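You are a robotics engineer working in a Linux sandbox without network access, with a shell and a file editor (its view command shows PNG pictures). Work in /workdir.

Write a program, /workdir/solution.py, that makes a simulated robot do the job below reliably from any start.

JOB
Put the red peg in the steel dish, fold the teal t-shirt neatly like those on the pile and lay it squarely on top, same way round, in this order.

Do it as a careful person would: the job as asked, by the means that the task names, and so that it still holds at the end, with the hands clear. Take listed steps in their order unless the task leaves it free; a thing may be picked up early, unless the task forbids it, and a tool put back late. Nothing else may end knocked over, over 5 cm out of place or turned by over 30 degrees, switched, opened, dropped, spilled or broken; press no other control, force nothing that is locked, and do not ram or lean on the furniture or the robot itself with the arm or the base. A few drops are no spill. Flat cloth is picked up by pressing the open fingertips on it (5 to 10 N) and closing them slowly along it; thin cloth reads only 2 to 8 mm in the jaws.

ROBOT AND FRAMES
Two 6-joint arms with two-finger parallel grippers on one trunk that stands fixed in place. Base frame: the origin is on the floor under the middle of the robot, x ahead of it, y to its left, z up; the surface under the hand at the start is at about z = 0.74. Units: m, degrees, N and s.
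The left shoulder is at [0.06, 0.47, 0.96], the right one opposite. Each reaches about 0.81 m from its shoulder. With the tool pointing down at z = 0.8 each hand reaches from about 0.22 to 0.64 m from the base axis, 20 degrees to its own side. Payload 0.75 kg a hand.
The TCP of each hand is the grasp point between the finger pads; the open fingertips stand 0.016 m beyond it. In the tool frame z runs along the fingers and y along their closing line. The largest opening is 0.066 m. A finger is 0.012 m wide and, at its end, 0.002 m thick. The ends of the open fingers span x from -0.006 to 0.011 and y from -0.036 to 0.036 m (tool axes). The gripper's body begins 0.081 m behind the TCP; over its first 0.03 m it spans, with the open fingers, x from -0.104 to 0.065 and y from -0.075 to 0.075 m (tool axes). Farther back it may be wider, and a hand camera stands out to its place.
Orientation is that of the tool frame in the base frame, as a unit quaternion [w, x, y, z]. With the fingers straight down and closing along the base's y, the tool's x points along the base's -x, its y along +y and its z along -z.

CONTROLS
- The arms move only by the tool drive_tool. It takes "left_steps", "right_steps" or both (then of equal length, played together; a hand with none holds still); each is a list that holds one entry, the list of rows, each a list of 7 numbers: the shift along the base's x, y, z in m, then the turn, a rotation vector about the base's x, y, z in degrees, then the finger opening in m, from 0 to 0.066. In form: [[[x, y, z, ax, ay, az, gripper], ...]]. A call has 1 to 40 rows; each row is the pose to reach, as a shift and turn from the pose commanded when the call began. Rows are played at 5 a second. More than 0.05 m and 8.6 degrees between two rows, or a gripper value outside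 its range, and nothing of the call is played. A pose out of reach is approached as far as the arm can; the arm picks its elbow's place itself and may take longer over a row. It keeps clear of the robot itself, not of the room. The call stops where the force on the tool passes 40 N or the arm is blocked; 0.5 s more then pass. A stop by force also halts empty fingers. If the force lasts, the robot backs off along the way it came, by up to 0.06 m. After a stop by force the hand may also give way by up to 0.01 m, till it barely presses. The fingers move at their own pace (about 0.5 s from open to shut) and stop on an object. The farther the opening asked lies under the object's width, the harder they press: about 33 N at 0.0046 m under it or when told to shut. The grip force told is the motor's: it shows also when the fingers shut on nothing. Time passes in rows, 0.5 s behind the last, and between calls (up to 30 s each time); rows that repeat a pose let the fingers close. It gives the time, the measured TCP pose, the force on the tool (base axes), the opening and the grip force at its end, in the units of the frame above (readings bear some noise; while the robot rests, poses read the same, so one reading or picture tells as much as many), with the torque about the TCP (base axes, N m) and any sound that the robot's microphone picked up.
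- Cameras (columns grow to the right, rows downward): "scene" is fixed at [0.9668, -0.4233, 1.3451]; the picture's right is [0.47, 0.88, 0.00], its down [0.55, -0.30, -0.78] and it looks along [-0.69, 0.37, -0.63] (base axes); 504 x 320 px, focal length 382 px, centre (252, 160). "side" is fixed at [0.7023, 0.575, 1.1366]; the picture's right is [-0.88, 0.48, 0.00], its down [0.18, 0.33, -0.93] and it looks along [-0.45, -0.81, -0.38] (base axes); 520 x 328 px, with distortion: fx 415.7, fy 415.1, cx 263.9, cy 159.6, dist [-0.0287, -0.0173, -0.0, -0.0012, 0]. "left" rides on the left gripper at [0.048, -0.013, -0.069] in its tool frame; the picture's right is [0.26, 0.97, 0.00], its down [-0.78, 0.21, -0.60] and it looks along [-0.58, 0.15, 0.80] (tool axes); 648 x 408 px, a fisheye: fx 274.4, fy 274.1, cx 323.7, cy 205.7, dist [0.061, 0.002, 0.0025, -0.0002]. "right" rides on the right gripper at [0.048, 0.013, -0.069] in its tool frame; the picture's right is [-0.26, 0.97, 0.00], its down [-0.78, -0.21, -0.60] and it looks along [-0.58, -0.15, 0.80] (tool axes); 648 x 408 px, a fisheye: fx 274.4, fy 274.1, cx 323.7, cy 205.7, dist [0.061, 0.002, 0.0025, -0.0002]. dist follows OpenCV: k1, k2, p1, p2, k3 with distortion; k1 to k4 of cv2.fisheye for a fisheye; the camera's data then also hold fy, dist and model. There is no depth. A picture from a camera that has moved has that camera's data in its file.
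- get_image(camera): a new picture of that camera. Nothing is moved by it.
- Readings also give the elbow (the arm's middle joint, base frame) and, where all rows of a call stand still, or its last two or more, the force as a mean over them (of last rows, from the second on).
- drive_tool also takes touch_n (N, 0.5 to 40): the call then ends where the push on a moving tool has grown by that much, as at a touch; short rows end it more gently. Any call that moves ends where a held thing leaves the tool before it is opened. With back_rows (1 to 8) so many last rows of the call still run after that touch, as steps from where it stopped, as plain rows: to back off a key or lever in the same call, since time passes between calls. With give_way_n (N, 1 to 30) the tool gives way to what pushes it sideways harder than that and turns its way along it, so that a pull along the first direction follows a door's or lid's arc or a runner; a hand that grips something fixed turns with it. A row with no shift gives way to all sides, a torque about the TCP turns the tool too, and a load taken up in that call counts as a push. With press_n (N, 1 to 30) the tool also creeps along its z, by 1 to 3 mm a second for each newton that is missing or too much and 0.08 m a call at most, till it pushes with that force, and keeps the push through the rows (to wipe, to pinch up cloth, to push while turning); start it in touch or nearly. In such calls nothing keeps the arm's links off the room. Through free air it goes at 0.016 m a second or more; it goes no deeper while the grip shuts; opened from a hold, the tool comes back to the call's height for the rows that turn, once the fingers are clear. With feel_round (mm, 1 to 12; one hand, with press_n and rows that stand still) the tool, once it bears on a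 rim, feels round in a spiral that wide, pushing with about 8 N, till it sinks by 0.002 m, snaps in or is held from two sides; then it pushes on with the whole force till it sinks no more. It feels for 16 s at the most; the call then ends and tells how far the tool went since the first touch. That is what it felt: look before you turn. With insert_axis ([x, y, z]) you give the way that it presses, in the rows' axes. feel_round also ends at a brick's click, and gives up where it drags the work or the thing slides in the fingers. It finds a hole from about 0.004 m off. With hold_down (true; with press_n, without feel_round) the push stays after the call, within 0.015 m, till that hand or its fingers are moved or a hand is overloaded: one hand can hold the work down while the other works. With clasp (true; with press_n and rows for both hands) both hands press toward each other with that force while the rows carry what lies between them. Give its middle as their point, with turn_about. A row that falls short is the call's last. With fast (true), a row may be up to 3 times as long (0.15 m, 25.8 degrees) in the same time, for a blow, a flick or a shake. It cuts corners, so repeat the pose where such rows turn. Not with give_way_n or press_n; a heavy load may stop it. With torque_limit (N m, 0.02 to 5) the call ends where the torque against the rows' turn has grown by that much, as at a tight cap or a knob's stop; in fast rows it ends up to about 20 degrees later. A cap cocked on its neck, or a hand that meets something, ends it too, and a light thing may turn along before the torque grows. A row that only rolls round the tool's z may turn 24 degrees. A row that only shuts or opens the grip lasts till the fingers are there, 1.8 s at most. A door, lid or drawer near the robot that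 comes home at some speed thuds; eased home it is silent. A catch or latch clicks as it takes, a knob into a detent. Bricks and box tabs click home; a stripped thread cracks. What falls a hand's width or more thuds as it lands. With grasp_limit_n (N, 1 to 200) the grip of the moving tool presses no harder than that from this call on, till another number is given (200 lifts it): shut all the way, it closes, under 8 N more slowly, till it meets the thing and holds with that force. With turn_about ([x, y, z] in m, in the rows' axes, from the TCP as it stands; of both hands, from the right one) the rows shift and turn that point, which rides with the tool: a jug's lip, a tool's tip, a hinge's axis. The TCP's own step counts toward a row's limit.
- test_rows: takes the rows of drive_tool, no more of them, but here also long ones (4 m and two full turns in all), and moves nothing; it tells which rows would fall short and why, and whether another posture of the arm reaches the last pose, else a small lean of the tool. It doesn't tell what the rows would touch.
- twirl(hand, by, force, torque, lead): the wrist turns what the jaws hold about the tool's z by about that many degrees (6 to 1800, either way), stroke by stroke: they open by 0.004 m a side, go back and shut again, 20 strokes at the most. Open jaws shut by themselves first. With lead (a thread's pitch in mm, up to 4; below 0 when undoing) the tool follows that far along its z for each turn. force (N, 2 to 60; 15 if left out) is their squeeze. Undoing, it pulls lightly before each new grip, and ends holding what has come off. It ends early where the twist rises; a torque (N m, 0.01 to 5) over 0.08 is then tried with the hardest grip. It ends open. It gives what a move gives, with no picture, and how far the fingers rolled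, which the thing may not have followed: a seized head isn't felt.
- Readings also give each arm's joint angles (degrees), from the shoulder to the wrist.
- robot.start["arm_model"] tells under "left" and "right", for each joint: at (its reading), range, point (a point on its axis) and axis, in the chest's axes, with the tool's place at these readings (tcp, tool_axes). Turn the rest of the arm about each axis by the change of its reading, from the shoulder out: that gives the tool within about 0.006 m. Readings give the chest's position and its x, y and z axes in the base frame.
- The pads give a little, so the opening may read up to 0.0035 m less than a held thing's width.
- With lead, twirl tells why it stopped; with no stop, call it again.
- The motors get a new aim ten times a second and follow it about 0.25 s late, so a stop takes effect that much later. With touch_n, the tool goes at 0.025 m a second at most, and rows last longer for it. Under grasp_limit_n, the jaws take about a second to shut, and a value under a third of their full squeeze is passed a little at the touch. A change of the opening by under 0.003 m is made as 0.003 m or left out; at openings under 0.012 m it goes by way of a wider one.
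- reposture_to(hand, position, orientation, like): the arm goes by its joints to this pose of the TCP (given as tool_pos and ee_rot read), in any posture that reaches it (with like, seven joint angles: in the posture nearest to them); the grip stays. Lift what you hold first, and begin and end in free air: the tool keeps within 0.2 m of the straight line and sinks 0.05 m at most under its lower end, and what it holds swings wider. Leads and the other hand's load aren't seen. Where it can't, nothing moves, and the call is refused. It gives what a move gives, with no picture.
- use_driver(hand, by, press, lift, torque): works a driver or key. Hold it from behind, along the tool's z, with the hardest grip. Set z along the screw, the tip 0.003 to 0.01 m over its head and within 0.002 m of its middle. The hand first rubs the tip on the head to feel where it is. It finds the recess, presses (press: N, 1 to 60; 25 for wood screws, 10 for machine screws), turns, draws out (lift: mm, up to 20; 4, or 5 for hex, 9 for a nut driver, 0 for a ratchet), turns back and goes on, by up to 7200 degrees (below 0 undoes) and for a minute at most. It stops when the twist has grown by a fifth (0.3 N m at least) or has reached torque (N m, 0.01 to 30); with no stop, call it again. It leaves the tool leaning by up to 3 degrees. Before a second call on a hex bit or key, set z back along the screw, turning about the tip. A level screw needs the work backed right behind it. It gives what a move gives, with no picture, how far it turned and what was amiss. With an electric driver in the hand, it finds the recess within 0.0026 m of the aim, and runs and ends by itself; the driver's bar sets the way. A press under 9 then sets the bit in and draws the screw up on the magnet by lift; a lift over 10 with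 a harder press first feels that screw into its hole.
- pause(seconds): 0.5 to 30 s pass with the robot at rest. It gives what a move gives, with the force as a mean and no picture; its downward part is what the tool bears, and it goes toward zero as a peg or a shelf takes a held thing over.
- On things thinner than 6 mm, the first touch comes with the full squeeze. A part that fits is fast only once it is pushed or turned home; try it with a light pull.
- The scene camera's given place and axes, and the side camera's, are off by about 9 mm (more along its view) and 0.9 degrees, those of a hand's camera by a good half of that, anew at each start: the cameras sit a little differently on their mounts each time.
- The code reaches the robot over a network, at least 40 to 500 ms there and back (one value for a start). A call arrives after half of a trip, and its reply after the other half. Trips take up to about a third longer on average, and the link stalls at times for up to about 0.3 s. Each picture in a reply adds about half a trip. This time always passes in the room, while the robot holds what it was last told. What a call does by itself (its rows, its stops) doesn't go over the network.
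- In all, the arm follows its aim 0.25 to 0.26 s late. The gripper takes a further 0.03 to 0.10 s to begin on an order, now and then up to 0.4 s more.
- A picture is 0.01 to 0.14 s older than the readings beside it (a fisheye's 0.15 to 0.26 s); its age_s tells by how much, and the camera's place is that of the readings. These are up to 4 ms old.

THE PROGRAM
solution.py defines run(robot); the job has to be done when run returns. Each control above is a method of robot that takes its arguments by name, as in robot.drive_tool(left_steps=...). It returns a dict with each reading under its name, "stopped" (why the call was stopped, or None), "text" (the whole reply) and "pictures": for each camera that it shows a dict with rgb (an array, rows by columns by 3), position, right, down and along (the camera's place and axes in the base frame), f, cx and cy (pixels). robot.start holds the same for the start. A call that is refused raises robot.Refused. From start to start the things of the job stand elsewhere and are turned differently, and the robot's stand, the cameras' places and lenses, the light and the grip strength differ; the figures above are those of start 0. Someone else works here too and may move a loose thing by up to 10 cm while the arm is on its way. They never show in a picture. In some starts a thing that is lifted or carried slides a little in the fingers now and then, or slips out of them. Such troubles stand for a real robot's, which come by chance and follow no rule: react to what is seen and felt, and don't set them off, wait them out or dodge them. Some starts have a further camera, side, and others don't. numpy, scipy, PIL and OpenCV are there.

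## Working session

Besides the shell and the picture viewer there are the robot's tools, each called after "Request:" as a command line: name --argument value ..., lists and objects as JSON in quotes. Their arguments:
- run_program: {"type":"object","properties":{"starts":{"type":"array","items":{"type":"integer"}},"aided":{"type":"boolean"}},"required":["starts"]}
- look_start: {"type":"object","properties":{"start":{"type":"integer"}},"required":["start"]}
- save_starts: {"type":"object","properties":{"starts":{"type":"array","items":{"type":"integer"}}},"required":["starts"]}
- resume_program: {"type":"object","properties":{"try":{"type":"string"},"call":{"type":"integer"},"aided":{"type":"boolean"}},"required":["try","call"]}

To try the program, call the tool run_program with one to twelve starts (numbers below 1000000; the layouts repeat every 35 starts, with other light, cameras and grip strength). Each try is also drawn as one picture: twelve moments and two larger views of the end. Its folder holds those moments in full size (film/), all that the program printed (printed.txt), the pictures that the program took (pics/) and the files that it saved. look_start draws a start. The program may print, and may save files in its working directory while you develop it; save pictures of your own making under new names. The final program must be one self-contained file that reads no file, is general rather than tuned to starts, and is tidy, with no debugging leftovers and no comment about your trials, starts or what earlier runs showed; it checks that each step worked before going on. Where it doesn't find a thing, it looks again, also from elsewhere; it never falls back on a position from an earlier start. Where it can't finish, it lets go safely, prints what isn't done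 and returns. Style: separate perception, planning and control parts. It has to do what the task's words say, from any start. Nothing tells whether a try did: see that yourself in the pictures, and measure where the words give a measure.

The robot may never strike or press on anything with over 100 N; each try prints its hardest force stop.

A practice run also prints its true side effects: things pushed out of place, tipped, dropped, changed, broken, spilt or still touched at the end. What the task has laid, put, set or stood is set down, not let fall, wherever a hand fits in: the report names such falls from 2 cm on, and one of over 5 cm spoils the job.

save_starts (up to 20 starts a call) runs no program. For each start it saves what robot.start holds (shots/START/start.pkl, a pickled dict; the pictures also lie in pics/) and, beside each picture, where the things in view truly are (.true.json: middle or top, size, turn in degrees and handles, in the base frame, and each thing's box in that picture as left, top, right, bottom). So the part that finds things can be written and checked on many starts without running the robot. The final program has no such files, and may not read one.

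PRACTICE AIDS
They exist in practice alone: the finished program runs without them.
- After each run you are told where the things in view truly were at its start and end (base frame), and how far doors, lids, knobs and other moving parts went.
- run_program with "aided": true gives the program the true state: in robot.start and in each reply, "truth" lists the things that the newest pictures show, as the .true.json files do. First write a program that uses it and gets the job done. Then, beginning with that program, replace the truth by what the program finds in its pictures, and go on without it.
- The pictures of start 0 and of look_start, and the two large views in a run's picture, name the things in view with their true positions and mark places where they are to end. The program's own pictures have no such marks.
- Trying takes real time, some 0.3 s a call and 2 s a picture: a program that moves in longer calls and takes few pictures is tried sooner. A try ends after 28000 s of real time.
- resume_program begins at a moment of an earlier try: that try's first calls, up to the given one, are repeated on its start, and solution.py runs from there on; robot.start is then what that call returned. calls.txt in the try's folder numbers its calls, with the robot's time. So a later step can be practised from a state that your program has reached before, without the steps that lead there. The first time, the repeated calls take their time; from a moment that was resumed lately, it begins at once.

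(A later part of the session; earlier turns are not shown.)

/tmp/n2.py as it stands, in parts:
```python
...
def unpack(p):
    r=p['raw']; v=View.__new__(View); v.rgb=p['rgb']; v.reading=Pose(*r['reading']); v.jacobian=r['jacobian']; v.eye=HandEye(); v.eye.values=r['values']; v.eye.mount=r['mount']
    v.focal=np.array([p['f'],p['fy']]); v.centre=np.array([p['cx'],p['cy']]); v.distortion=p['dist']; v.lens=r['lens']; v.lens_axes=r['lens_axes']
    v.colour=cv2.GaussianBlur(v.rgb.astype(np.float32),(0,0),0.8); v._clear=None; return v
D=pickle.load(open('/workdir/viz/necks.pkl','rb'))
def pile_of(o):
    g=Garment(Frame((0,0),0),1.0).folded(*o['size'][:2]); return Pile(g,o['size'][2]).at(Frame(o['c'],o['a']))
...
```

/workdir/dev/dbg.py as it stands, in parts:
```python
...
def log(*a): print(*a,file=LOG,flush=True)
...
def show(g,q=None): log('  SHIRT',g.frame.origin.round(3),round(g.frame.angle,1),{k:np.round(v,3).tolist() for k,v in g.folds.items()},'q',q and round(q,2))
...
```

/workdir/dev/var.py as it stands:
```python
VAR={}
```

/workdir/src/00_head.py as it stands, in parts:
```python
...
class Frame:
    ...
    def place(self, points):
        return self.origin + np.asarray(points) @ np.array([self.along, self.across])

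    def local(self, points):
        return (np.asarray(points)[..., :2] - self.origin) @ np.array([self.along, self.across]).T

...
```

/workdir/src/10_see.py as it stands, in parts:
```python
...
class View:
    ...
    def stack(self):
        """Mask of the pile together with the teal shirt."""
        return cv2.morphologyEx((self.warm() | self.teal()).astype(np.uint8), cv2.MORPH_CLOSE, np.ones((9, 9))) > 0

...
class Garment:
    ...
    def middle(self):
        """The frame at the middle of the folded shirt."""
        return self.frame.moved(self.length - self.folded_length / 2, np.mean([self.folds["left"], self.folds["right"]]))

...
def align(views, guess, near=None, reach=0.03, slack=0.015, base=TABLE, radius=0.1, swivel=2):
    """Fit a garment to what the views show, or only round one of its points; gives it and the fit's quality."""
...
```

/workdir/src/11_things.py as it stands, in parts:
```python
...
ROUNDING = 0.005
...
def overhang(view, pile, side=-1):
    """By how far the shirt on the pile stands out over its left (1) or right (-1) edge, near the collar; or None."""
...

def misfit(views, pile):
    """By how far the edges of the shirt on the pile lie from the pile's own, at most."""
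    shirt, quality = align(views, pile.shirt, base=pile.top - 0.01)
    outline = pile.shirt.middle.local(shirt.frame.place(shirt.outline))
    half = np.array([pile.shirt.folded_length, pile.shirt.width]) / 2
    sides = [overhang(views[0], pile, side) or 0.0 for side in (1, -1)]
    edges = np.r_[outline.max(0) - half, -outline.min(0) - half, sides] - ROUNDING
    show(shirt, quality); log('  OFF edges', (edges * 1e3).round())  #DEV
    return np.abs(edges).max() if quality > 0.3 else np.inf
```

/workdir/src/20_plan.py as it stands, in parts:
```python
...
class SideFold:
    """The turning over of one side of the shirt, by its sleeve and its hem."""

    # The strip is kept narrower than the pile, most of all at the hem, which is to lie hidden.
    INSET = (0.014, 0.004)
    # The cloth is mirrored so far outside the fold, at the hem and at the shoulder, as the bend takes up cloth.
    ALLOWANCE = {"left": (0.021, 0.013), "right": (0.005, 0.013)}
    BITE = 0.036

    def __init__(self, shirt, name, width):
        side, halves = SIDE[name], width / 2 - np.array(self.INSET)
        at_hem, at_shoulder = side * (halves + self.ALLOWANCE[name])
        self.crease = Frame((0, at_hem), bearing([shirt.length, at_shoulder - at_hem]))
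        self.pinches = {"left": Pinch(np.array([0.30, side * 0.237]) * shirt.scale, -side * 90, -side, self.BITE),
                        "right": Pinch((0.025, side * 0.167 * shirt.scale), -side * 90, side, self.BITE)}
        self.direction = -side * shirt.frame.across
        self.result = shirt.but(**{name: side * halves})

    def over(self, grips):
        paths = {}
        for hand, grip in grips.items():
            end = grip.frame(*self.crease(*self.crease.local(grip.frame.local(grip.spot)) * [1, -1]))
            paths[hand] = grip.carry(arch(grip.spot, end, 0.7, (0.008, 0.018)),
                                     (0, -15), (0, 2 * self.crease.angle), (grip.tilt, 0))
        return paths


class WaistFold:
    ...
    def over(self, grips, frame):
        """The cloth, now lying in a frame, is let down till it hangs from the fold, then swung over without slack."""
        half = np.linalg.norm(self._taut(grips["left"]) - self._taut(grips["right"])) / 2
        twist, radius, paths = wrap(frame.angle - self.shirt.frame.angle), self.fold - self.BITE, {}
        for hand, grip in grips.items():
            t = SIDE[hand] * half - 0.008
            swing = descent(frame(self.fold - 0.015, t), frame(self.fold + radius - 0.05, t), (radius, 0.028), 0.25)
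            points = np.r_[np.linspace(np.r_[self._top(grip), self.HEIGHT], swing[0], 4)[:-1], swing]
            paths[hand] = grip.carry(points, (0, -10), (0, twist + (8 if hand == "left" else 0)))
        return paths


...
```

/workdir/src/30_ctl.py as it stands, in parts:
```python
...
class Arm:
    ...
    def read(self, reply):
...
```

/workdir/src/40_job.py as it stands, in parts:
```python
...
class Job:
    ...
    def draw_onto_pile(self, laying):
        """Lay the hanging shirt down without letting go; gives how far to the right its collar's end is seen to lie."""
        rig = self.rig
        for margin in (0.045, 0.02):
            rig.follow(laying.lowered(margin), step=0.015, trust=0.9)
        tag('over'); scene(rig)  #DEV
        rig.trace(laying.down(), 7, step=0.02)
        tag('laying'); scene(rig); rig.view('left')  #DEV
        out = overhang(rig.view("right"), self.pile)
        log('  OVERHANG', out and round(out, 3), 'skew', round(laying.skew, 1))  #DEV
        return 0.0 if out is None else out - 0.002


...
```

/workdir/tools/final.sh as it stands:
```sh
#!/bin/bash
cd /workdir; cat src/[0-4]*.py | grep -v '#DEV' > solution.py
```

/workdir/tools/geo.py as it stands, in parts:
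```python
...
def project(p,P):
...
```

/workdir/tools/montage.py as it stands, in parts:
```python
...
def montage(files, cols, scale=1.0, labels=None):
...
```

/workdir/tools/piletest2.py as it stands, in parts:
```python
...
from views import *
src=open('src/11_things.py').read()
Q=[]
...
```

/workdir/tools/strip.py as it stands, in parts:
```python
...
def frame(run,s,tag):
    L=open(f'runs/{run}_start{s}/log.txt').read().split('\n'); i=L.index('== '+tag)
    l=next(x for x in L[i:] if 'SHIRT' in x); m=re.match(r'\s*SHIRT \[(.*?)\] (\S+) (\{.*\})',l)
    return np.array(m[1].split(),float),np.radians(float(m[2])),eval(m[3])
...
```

View /workdir/runs/030_start74/film.png

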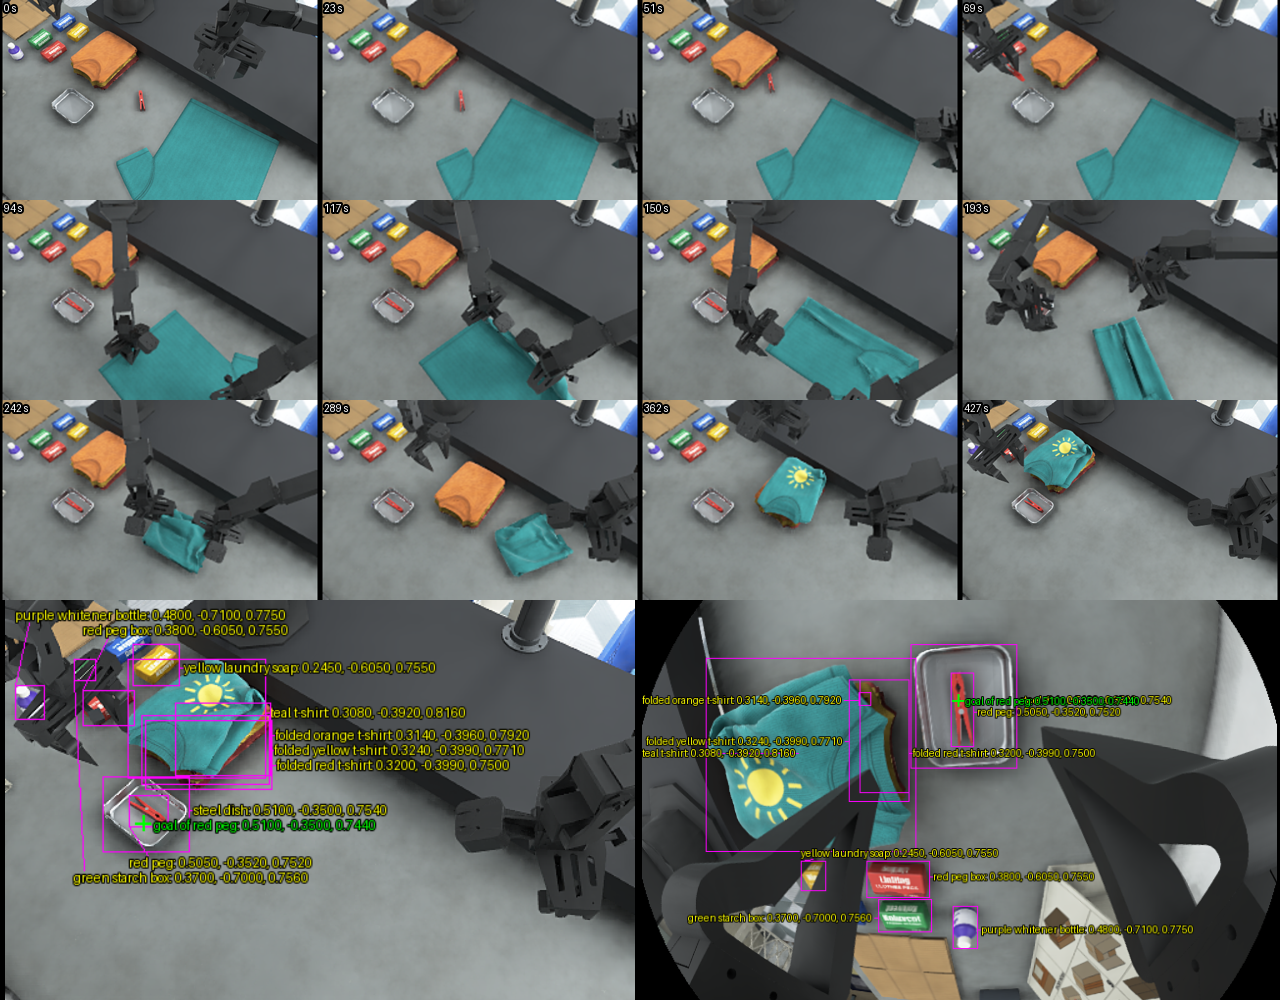

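```bash
cd /workdir; cat > tools/edges.py <<'EOF'
import sys,glob,json,cv2,numpy as np; sys.path.insert(0,'tools')
from geo import project; from montage import montage
# edges.py run starts : the shirt's outline against the bare pile's, from two pictures taken at nearly the same pose
run,starts=sys.argv[1],sys.argv[2].split(','); ims=[];labs=[]
def load(f):
    p=json.load(open(f[:-3]+'json')); p={k:np.array(v) if isinstance(v,list) else v for k,v in p.items()}; p['bgr']=cv2.imread(f); return p
def rect(p,c,a,z):
    S,T=np.meshgrid(np.arange(.16,-.16,-.001),np.arange(.15,-.15,-.001),indexing='ij')
    P=np.stack([c[0]+S*np.cos(a)-T*np.sin(a),c[1]+S*np.sin(a)+T*np.cos(a),np.full_like(S,z)],-1)
    uv=project(p,P.reshape(-1,3)); uv=(uv[0] if isinstance(uv,tuple) else uv).reshape(*S.shape,2).astype(np.float32)
    return cv2.remap(p['bgr'],uv[...,0],uv[...,1],cv2.INTER_LINEAR)
def masks(im):
    b,g,r=np.moveaxis(cv2.GaussianBlur(im.astype(np.float32),(0,0),1),-1,0)
    big=lambda m:max(cv2.findContours(cv2.morphologyEx(m.astype(np.uint8),cv2.MORPH_OPEN,np.ones((3,3))),0,1)[0],key=cv2.contourArea,default=np.zeros((1,1,2),np.int32))
    return big((np.minimum(g,b)-r)/(g+12)>0.2),big((r-b>0.33*(r+12)))
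for s in starts:
    F=[load(f) for f in sorted(glob.glob(f'runs/{run}_start{s}/pics/*_right.png'))[-22:]]
    F=[p for p in F if p['right'][1]>0.9 and p['position'][2]>1.05 and abs(p['position'][1]+0.15)<0.05]
    A=[[cv2.contourArea(c) for c in masks(rect(p,(0.33,-0.15),0,0.8))] for p in F]
    bare=[p for p,a in zip(F,A) if a[1]>30000][-1]; done=[p for p,a in zip(F,A) if a[0]>30000][-1]
    c,a=np.array([0.33,-0.15]),0
    for _ in range(3):
        (u,v),(w,h),r=cv2.minAreaRect(masks(rect(bare,c,a,0.792))[1]); r=(r+45)%90-45
        ds,dt=(160-v)/1e3,(150-u)/1e3; c=c+[ds*np.cos(a)-dt*np.sin(a),ds*np.sin(a)+dt*np.cos(a)]; a-=np.radians(r)
    P=masks(rect(bare,c,a,0.792))[1]; im=rect(done,c,a,0.808); C=masks(im)[0]
    ext=lambda c:np.array([160-c[:,0,1].min(),c[:,0,1].max()-160,150-c[:,0,0].min(),c[:,0,0].max()-150])
    e,q=ext(C),ext(P); print(s,'front back left right (mm beyond the pile):',e-q,'size',e[:2].sum(),e[2:].sum(),'pile',q[:2].sum(),q[2:].sum())
    im=np.clip(im*(150/np.percentile(im[80:240,80:220,1],60)),0,255).astype(np.uint8); cv2.drawContours(im,[P],0,(0,0,255),1); ims.append(im); labs.append(s)
cv2.imwrite('viz/m1.png',montage(ims,4,1.2,labs))
EOF
python3 tools/edges.py 030 93,100,99,70,72,73,74,77,78,80,87,90
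```

```text
93 front back left right (mm beyond the pile): [14  6 20 -2] size 246 206 pile 226 188
100 front back left right (mm beyond the pile): [-5 16  2 14] size 237 202 pile 226 186
99 front back left right (mm beyond the pile): [12  4 11  7] size 240 205 pile 224 187
70 front back left right (mm beyond the pile): [12  6 20 10] size 248 222 pile 230 192
72 front back left right (mm beyond the pile): [13  4 16 18] size 240 218 pile 223 184
73 front back left right (mm beyond the pile): [14  0 20 -1] size 233 200 pile 219 181
74 front back left right (mm beyond the pile): [17  5 18  6] size 240 206 pile 218 182
77 front back left right (mm beyond the pile): [ 7  9 -2 16] size 237 197 pile 221 183
78 front back left right (mm beyond the pile): [14 12  4 11] size 250 201 pile 224 186
80 front back left right (mm beyond the pile): [16 15 10 10] size 251 204 pile 220 184
87 front back left right (mm beyond the pile): [10  4 -4 24] size 236 204 pile 222 184
90 front back left right (mm beyond the pile): [ 9  6 21 11] size 237 216 pile 222 184
```

View /workdir/viz/m1.png

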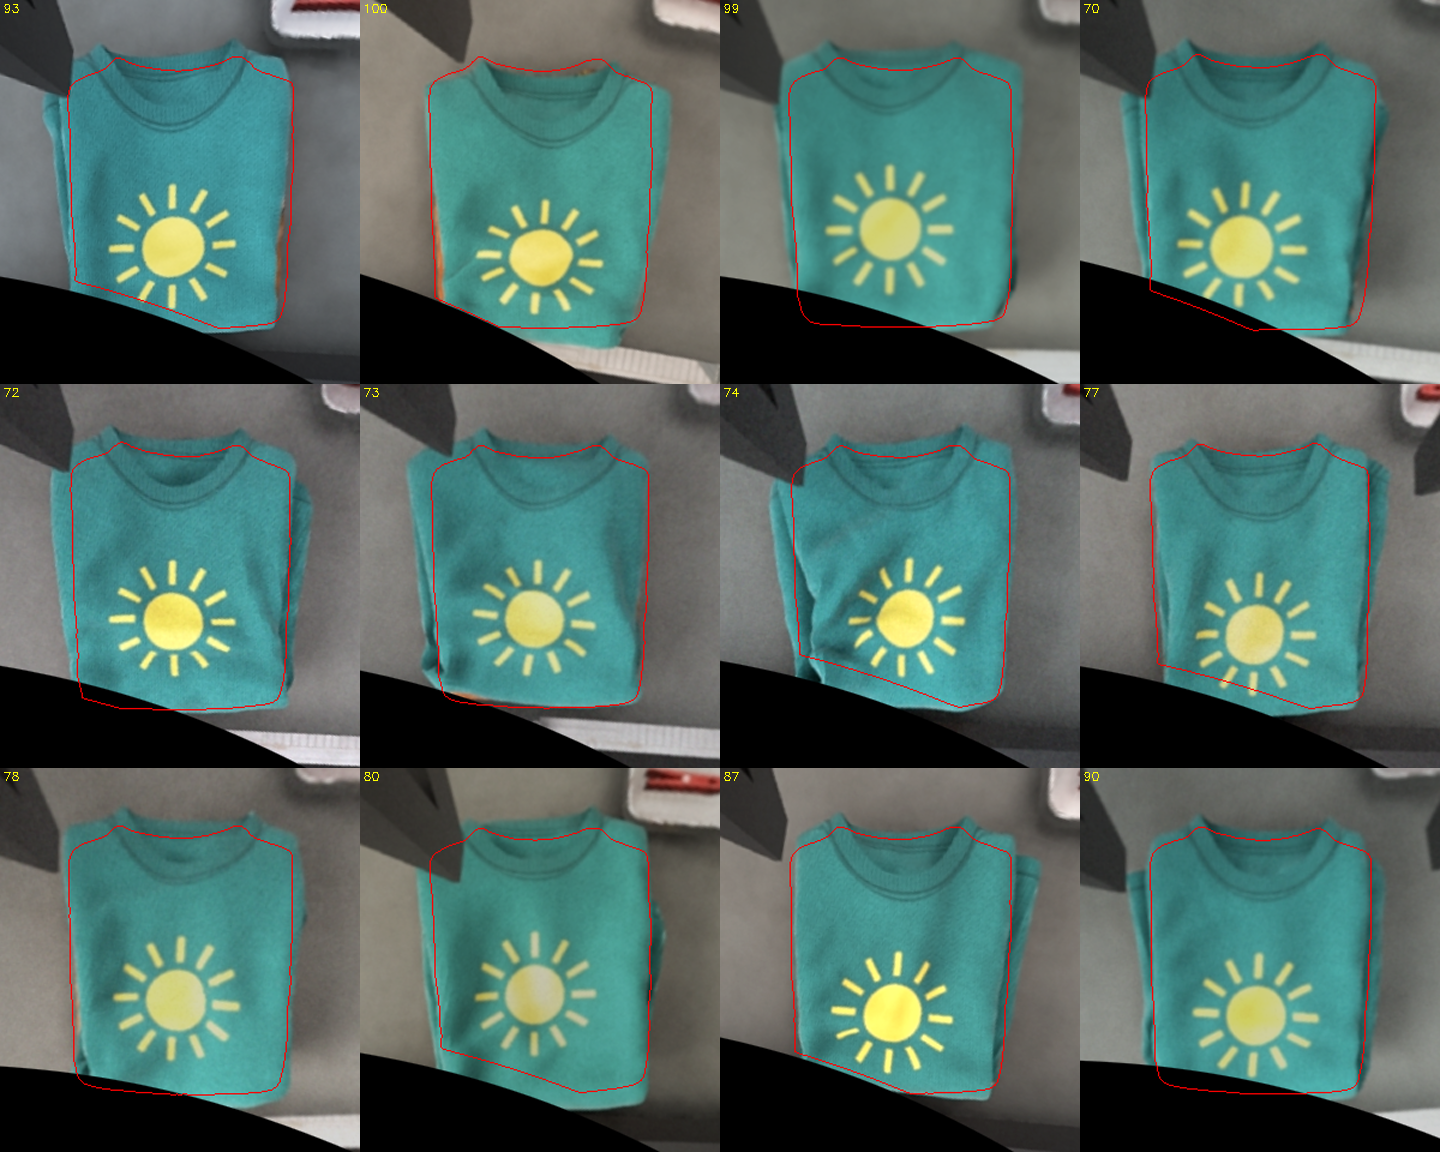

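```bash
cd /workdir; grep -h "  END.*teal" runs/029_start12/log.txt | tail -1; python3 tools/edges.py 029 12,14,13,32,51,65,47,1,11,6,36; cp viz/m1.png viz/m2.png; awk '/== far$/{f=1} f' runs/029_start14/log.txt | grep -E "^==|SHIRT|LAND|truth" | cut -c1-330 | head -70
```

```text
  END {'name': 'teal t-shirt', 'centre': [0.311, -0.148, 0.814], 'corners': [[0.227, -0.236, 0.822], [0.421, -0.237, 0.817], [0.404, -0.05, 0.808], [0.211, -0.077, 0.816]], 'top_z': 0.839, 'own_corners': [[0.409, -0.126, 0.811], [0.427, -0.216, 0.808], [0.326, -0.076, 0.818], [0.352, -0.21, 0.811]], 'lies_open': 0.27, 'neck': [0.427, -0.137, 0.804]}
12 front back left right (mm beyond the pile): [2 8 7 4] size 233 195 pile 223 184
14 front back left right (mm beyond the pile): [11  6 21  9] size 245 218 pile 228 188
13 front back left right (mm beyond the pile): [ 8  5 14  0] size 235 196 pile 222 182
32 front back left right (mm beyond the pile): [11 14 12  2] size 247 196 pile 222 182
51 front back left right (mm beyond the pile): [11  9 10  2] size 245 198 pile 225 186
65 front back left right (mm beyond the pile): [ 6  6 13  0] size 239 201 pile 227 188
47 front back left right (mm beyond the pile): [14  3 11  9] size 243 206 pile 226 186
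1 front back left right (mm beyond the pile): [ 0 14  3  8] size 230 190 pile 216 179
11 front back left right (mm beyond the pile): [-6 16 14 12] size 234 212 pile 224 186
6 front back left right (mm beyond the pile): [-4 10  0  7] size 229 191 pile 223 184
36 front back left right (mm beyond the pile): [13  9  9  2] size 245 193 pile 223 182
== far
== far hover
== far pinch
  truth {'centre': [0.361, 0.125, 0.744], 'top_z': 0.761, 'own_corners': [[0.459, -0.09, 0.742], [0.296, -0.101, 0.757], [0.386, 0.233, 0.757], [0.562, 0.219, 0.753]], 'lies_open': 0.75, 'neck': [0.332, 0.324, 0.742]}
== far
  truth {'centre': [0.323, 0.126, 0.747], 'top_z': 0.765, 'own_corners': [[0.323, -0.095, 0.751], [0.291, -0.1, 0.757], [0.387, 0.235, 0.752], [0.266, 0.247, 0.765]], 'lies_open': 0.49, 'neck': [0.333, 0.324, 0.742]}
  SHIRT [ 0.323 -0.116] 88.6 {'left': [0.086, 0.09], 'right': [-0.075, -0.09]} q 0.91
== slide3
== strip
  truth {'centre': [0.509, 0.114, 0.747], 'top_z': 0.765, 'own_corners': [[0.395, -0.075, 0.75], [0.364, -0.063, 0.757], [0.62, 0.169, 0.752], [0.526, 0.247, 0.765]], 'lies_open': 0.5, 'neck': [0.627, 0.27, 0.742]}
  SHIRT [ 0.385 -0.078] 58.5 {'left': [0.081, 0.075], 'right': [-0.083, -0.106]} q 0.89
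== half
== half hover
== half pinch
  truth {'centre': [0.506, 0.107, 0.747], 'top_z': 0.769, 'own_corners': [[0.405, -0.079, 0.768], [0.364, -0.038, 0.763], [0.615, 0.162, 0.752], [0.519, 0.237, 0.764]], 'lies_open': 0.48, 'neck': [0.619, 0.264, 0.742]}
  truth {'centre': [0.506, 0.107, 0.747], 'top_z': 0.769, 'own_corners': [[0.405, -0.079, 0.768], [0.364, -0.038, 0.763], [0.615, 0.162, 0.752], [0.519, 0.237, 0.764]], 'lies_open': 0.48, 'neck': [0.619, 0.264, 0.742]}
== half lifted
  truth {'centre': [0.379, -0.085, 0.842], 'top_z': 1.051, 'own_corners': [[0.396, -0.125, 1.046], [0.306, -0.119, 1.042], [0.452, -0.074, 0.751], [0.348, -0.01, 0.763]], 'lies_open': 0.25, 'neck': [0.444, 0.025, 0.742]}
  truth {'centre': [0.379, -0.085, 0.842], 'top_z': 1.051, 'own_corners': [[0.395, -0.125, 1.046], [0.306, -0.119, 1.042], [0.452, -0.074, 0.751], [0.348, -0.01, 0.763]], 'lies_open': 0.25, 'neck': [0.444, 0.025, 0.742]}
  SHIRT [ 0.215 -0.344] 58.1 {'left': [0.082, 0.091], 'right': [-0.082, -0.09]} q 1.0
== half landed
  truth {'centre': [0.387, -0.068, 0.753], 'top_z': 0.786, 'own_corners': [[0.486, -0.047, 0.771], [0.369, -0.008, 0.784], [0.45, -0.077, 0.745], [0.348, -0.009, 0.753]], 'lies_open': 0.26, 'neck': [0.444, 0.024, 0.742]}
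  truth {'centre': [0.387, -0.068, 0.753], 'top_z': 0.786, 'own_corners': [[0.485, -0.047, 0.771], [0.369, -0.008, 0.783], [0.45, -0.077, 0.745], [0.348, -0.009, 0.753]], 'lies_open': 0.26, 'neck': [0.444, 0.024, 0.742]}
  LAND [array([0.378, 0.07 ]), array([ 0.369, -0.072])] slant [-5, 11]
== half
  truth {'centre': [0.389, -0.065, 0.752], 'top_z': 0.779, 'own_corners': [[0.492, -0.002, 0.746], [0.406, 0.055, 0.745], [0.45, -0.077, 0.748], [0.347, -0.008, 0.755]], 'lies_open': 0.26, 'neck': [0.443, 0.025, 0.742]}
  SHIRT [ 0.234 -0.358] 61.9 {'left': [0.081, 0.088], 'right': [-0.074, -0.09], 'waist': [0.24, 0.233]} q 0.72
== slide4
== turned
  truth {'centre': [0.364, 0.022, 0.752], 'top_z': 0.778, 'own_corners': [[0.399, 0.138, 0.746], [0.294, 0.122, 0.745], [0.418, 0.055, 0.748], [0.294, 0.036, 0.754]], 'lies_open': 0.26, 'neck': [0.342, 0.125, 0.742]}
  SHIRT [ 0.451 -0.3  ] 104.5 {'left': [0.086, 0.089], 'right': [-0.089, -0.085], 'waist': [0.235, 0.234]} q 0.78
== slide4
== turned
  truth {'centre': [0.33, 0.107, 0.751], 'top_z': 0.778, 'own_corners': [[0.271, 0.214, 0.746], [0.21, 0.126, 0.746], [0.344, 0.17, 0.748], [0.271, 0.067, 0.754]], 'lies_open': 0.26, 'neck': [0.241, 0.164, 0.742]}
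  SHIRT [ 0.624 -0.053] 150.5 {'left': [0.084, 0.094], 'right': [-0.091, -0.081], 'waist': [0.238, 0.235]} q 0.96
== pile
== push
== pile
== bundle
  SHIRT [ 0.619 -0.056] 149.6 {'left': [0.08, 0.096], 'right': [-0.086, -0.087], 'waist': [0.24, 0.233]} q 0.97
== bundle hover
== bundle pinch
  truth {'centre': [0.322, 0.117, 0.75], 'top_z': 0.773, 'own_corners': [[0.269, 0.223, 0.746], [0.206, 0.136, 0.745], [0.34, 0.176, 0.748], [0.266, 0.077, 0.754]], 'lies_open': 0.24, 'neck': [0.238, 0.174, 0.742]}
  truth {'centre': [0.322, 0.117, 0.751], 'top_z': 0.773, 'own_corners': [[0.269, 0.223, 0.746], [0.206, 0.136, 0.745], [0.34, 0.176, 0.748], [0.266, 0.077, 0.754]], 'lies_open': 0.24, 'neck': [0.238, 0.174, 0.742]}
== hanging
  truth {'centre': [0.34, 0.118, 0.946], 'top_z': 1.054, 'own_corners': [[0.372, 0.193, 0.843], [0.309, 0.083, 0.846], [0.367, 0.159, 0.918], [0.309, 0.076, 0.886]], 'lies_open': 0.09, 'neck': [0.356, 0.104, 0.829]}
  truth {'centre': [0.341, 0.118, 0.946], 'top_z': 1.054, 'own_corners': [[0.373, 0.193, 0.843], [0.31, 0.083, 0.845], [0.368, 0.159, 0.918], [0.309, 0.076, 0.886]], 'lies_open': 0.09, 'neck': [0.357, 0.103, 0.829]}
== over
== laying
  truth {'centre': [0.31, -0.159, 0.814], 'top_z': 0.846, 'own_corners': [[0.4, -0.069, 0.806], [0.411, -0.21, 0.811], [0.335, -0.109, 0.815], [0.375, -0.199, 0.811]], 'lies_open': 0.27, 'neck': [0.424, -0.152, 0.804]}
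== over
== laying
  truth {'centre': [0.311, -0.16, 0.814], 'top_z': 0.851, 'own_corners': [[0.408, -0.07, 0.806], [0.407, -0.206, 0.811], [0.337, -0.115, 0.816], [0.385, -0.19, 0.809]], 'lies_open': 0.27, 'neck': [0.424, -0.163, 0.804]}
  truth {'centre': [0.311, -0.16, 0.814], 'top_z': 0.851, 'own_corners': [[0.408, -0.07, 0.806], [0.407, -0.206, 0.811], [0.337, -0.115, 0.816], [0.385, -0.19, 0.809]], 'lies_open': 0.26, 'neck': [0.424, -0.163, 0.804]}
== on pile
  truth {'centre': [0.308, -0.161, 0.814], 'top_z': 0.84, 'own_corners': [[0.408, -0.07, 0.807], [0.407, -0.205, 0.81], [0.336, -0.115, 0.815], [0.385, -0.189, 0.809]], 'lies_open': 0.29, 'neck': [0.423, -0.162, 0.804]}
  SHIRT [-0.015 -0.188] 2.7 {'left': [0.062, 0.122], 'right': [-0.078, -0.099], 'waist': [0.221, 0.229]} q 0.89
== return
== end
  truth {'centre': [0.318, -0.421, 0.814], 'top_z': 0.84, 'own_corners': [[0.426, -0.34, 0.806], [0.412, -0.474, 0.81], [0.35, -0.378, 0.815], [0.392, -0.456, 0.809]], 'lies_open': 0.3, 'neck': [0.432, -0.432, 0.804]}
== endside
== peg check
```

```bash
cd /workdir; ls tools; cat tools/strip.py; cat tools/endtab.py
```

```text
collartest.py
collartest2.py
corners.py
corners2.py
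corners3.py
crop.py
dry.py
dryrec.py
edges.py
endfilm.py
endtab.py
final.sh
fingerfit.py
fingerfit2.py
fitcam.py
geo.py
halfgrip.py
hand.py
kin.py
laytest.py
load.py
mk.sh
moment.py
montage.py
multi.py
necks.py
perr.py
piletest2.py
pinchres.py
pushes.py
q.py
raw.py
result.py
sag.py
show.py
stages.py
strip.py
stubs.py
t_cal.py
t_cal2.py
t_collar.py
t_half.py
t_peg.py
t_pile.py
t_smoke.py
t_things.py
tab.py
top.py
tt.py
views.py
import sys,pickle,re; sys.path.insert(0,'tools')
from geo import *; from montage import montage
# strip.py run starts cols scale s0,s1,t,z tag...  top view in the shirt's own frame (last SHIRT line of that tag)
def fuse(ps,P):
    best=np.zeros(P.shape[:2]); out=np.zeros((*P.shape[:2],3),np.uint8)
    for p in ps:
        uv=project(p,P).astype(np.float32); clear=np.unpackbits(p['clear'])[:408*648].reshape(408,648)
        d=P-p['position']; w=cv2.remap(clear,uv[...,0],uv[...,1],cv2.INTER_NEAREST)*abs(d[...,2])/np.linalg.norm(d,axis=-1)**2
        im=cv2.remap(p['rgb'],uv[...,0],uv[...,1],cv2.INTER_CUBIC); m=w>best; out[m]=im[m]; best[m]=w[m]
    return out[:,:,::-1].copy()
def frame(run,s,tag):
    L=open(f'runs/{run}_start{s}/log.txt').read().split('\n'); i=L.index('== '+tag)
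    l=next(x for x in L[i:] if 'SHIRT' in x); m=re.match(r'\s*SHIRT \[(.*?)\] (\S+) (\{.*\})',l)
    return np.array(m[1].split(),float),np.radians(float(m[2])),eval(m[3])
if __name__=='__main__':
    run,starts,cols,scale=sys.argv[1],sys.argv[2].split(','),int(sys.argv[3]),float(sys.argv[4]); s0,s1,t,z=map(float,sys.argv[5].split(','))
    ims=[];labs=[]
    for s in starts:
        A=pickle.load(open(f'runs/{run}_start{s}/pics.pkl','rb'))
        for tag in sys.argv[6:]:
            try: o,a,f=frame(run,s,tag)
            except Exception: ims.append(np.zeros((len(np.arange(s1,s0,-.001)),len(np.arange(t,-t,-.001)),3),np.uint8)); labs.append(s); continue
            mid=np.mean([f['left'],f['right']]) if 'left' in f and 'right' in f else 0
            S,T=np.meshgrid(np.arange(s1,s0,-.001),np.arange(t,-t,-.001)+mid,indexing='ij')
            P=np.stack([o[0]+S*np.cos(a)-T*np.sin(a),o[1]+S*np.sin(a)+T*np.cos(a),np.full_like(S,z)],-1)
            im=fuse([p for tg,c,p in A if tg==tag and c!='scene'],P)
            for tt in(-0.0945,0,0.0945): im[::4,int((t-tt)*1000)]=(0,0,255)
            ims.append(im); labs.append(f'{s} {tag}')
    cv2.imwrite('viz/m1.png',montage(ims,cols,scale,labs))
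import sys,re,numpy as np
# endtab.py runs starts [END|FINAL]
key=sys.argv[3] if len(sys.argv)>3 else 'FINAL'
for run in sys.argv[1].split(','):
  for s in (sys.argv[2].split(',') if sys.argv[2]!='all' else map(str,range(200))):
    try: L=open(f'runs/{run}_start{s}/log.txt').read().split('\n')
    except Exception: continue
    E={}
    for l in L:
        if l.startswith('  '+key): d=eval(l[len(key)+3:]); E[d['name']]=d
    if 'teal t-shirt' not in E or 'folded orange t-shirt' not in E: print(run,s,'--',list(E)); continue
    o=E['folded orange t-shirt']; t=E['teal t-shirt']; c=np.array(o['centre'][:2]); a=np.radians(o['yaw']+90); R=np.array([[np.cos(a),np.sin(a)],[-np.sin(a),np.cos(a)]])
    f=lambda p:np.r_[R@(np.array(p[:2])-c),p[2]-0.802]*1e3
    C=np.array([f(p) for p in t['corners']]); C=C[np.argsort(np.arctan2(C[:,1],C[:,0]))]
    fm=lambda P:' '.join('(%4d %4d %3d)'%tuple(p) for p in P)
    off=[(R@(np.array(E[k]['centre'][:2])-c)*1e3).round().astype(int).tolist() for k in E if 'yellow' in k or 'red' in k]
    n=len([l for l in L if 'OVERHANG' in l])
    print(run,s.rjust(2),fm(C),'| hem',fm([f(p) for p in t['own_corners'][:2]]),'| neck',fm([f(t['neck'])]),'top',round(t['top_z']*1e3-802),n,off,re.sub(r"[{}' ]|0(?=\.)",'',L[0]))
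```

```bash
cd /workdir; python3 tools/strip.py 029 14,11,47,12,13,32,51,36 8 0.78 0.19,0.50,0.125,0.757 bundle; cp viz/m1.png viz/a.png; python3 tools/strip.py 029 14,11,47,12,13,32,51,36 8 0.78 -0.03,0.47,0.125,0.75 strip;  python3 - <<'EOF'
import cv2,numpy as np
a,b=cv2.imread('/workdir/viz/a.png'),cv2.imread('/workdir/viz/m1.png'); w=min(a.shape[1],b.shape[1]); cv2.imwrite('/workdir/viz/m1.png',np.vstack([b[:,:w],a[:,:w]]))
EOF
```

```text
(no output)
```

View /workdir/viz/m1.png

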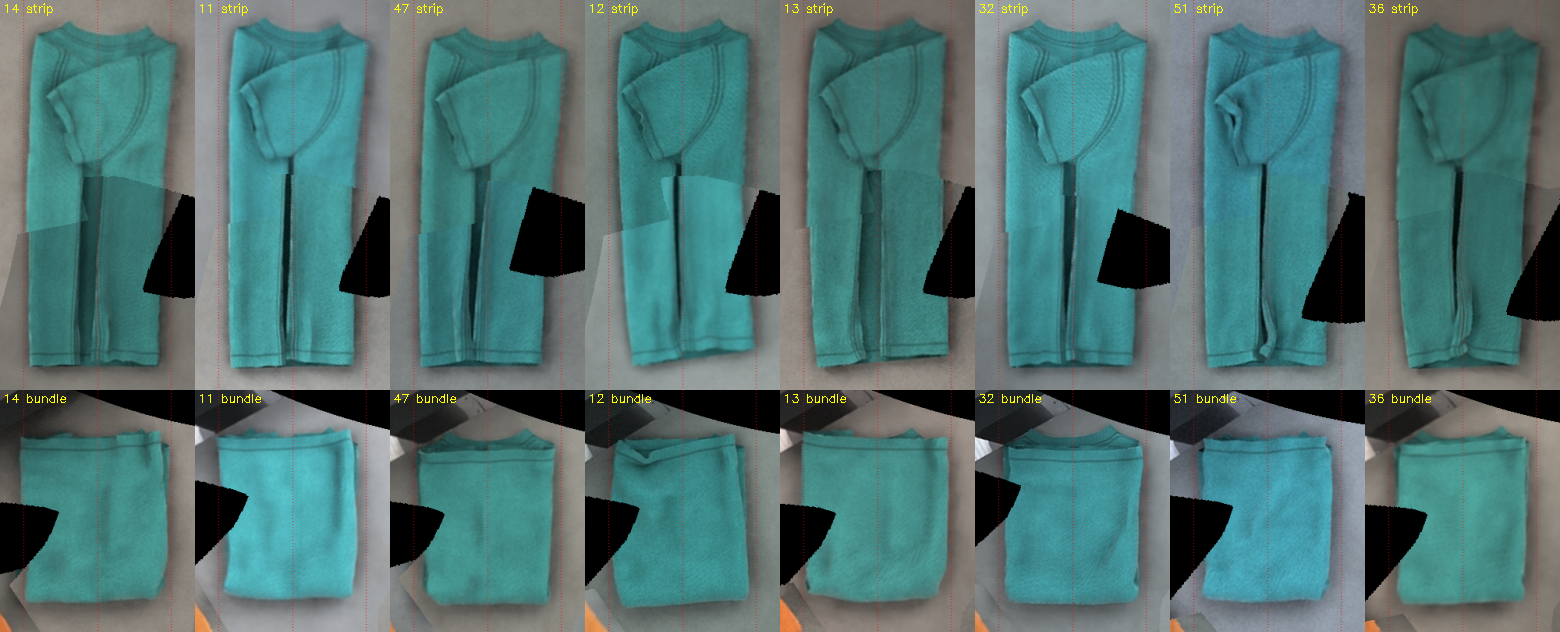

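View /workdir/viz/m2.png

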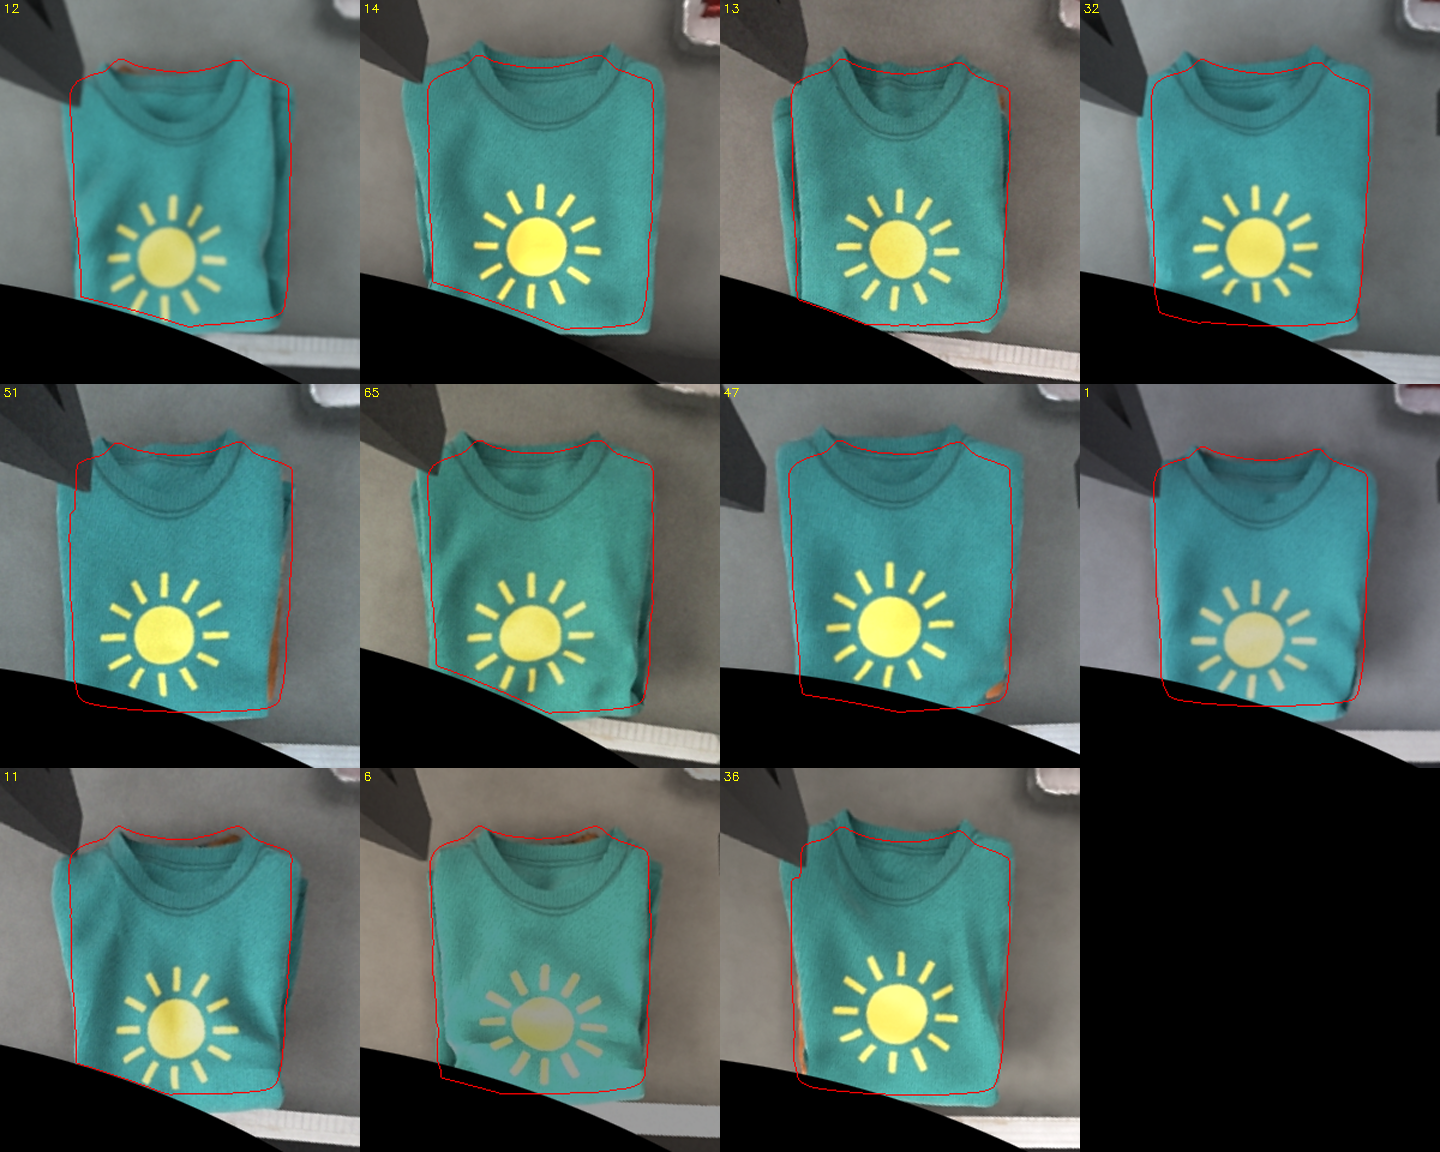

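```bash
cd /workdir; cp -r src src_old30; python3 - <<'EOF'
p='src/20_plan.py'; s=open(p).read()
s=s.replace('''    # The strip is kept narrower than the pile, most of all at the hem, which is to lie hidden.
    INSET = (0.014, 0.004)''','''    # The strip is kept narrower than the pile, as it spreads when it hangs; more so at the hem, which is to lie hidden.
    INSET = (0.019, 0.008)''')
s=s.replace("frame(self.fold + radius - 0.05, t)","frame(self.fold + radius - 0.044, t)")
open(p,'w').write(s)
p='src/40_job.py'; s=open(p).read()
s=s.replace("out - 0.002","out + 0.002")
open(p,'w').write(s)
p='src/11_things.py'; s=open(p).read()
a=s.index('def misfit(')
s=s[:a]+'''def misfit(views, pile):
    """By how far the edges and the size of the shirt on the pile differ from the pile's own, at most."""
    shirt, quality = align(views, pile.shirt, base=pile.top - 0.01)
    outline = pile.shirt.middle.local(shirt.frame.place(shirt.outline))
    half = np.array([pile.shirt.folded_length, pile.shirt.width]) / 2 + ROUNDING
    edges = np.array([outline.max(0), -outline.min(0)]) - half
    loose = [(overhang(views[0], pile, side) or 0.0) - ROUNDING for side in (1, -1)]
    show(shirt, quality); log('  OFF edges', (edges.ravel() * 1e3).round(), np.round(loose, 3))  #DEV
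    return np.abs(np.r_[edges.ravel(), edges.sum(0), loose]).max() if quality > 0.3 else np.inf

'''
open(p,'w').write(s)
EOF
tools/mk.sh dev/var.py; python3 tools/dry.py 0,4,10,12,16,23,30 | tail -30
cat > /tmp/n9.py <<'EOF'
import sys; sys.path.insert(0,'/tmp')
from n2 import *
print([(o['name'],round(misfit([unpack(t) for t in o['top']],pile_of(o))*1e3)) for o in D[22:]])
EOF
python3 /tmp/n9.py
```

```text
Done.
start 0 clock 329
Done.
start 4 clock 331
Done.
start 10 clock 324
Done.
start 12 clock 328
Done.
start 16 clock 331
Done.
start 23 clock 326
Done.
start 30 clock 332
   == over 4   ROLL left [ 0.249 -0.081  0.884] [ 71.  31.  85.   3.  32. 172.]
   == laying 8   ROLL left [ 0.247 -0.052  0.917] [ 60.  26.  92.  44.  42. 175.]
   == laying 6   UNREACHABLE left [ 0.251 -0.046  0.918] 0.022 [ 59.  25.  96.  50.  39. 175.]
[('024/12', 20), ('024/13', 18), ('024/14', 19), ('024/15', 14), ('024/16', 13), ('024/17', 13), ('024/18', 9), ('024/19', 9), ('024/20', 15), ('024/21', 11), ('024/22', 17), ('024/23', 19), ('025/0', 11), ('025/24', 11), ('025/25', 10), ('025/26', 8), ('025/27', 24), ('025/28', 31), ('025/29', 9), ('025/30', 11), ('025/31', 9), ('025/32', 33), ('025/33', 9), ('025/34', 12), ('027/36', 31), ('027/62', 24), ('027/64', 15), ('028/47', 15), ('028/51', 14), ('028/65', 10)]
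```

```bash
cd /workdir; tools/final.sh; awk 'length>125{print FILENAME": "FNR": "length}' solution.py; grep -nE "DEV|[^.]log\(|tag\(|show\(|report\(|state\(|[^_]open\(" solution.py; python3 -c "import solution"; cp solution.py final_v3.py
```

```text
(no output)
```

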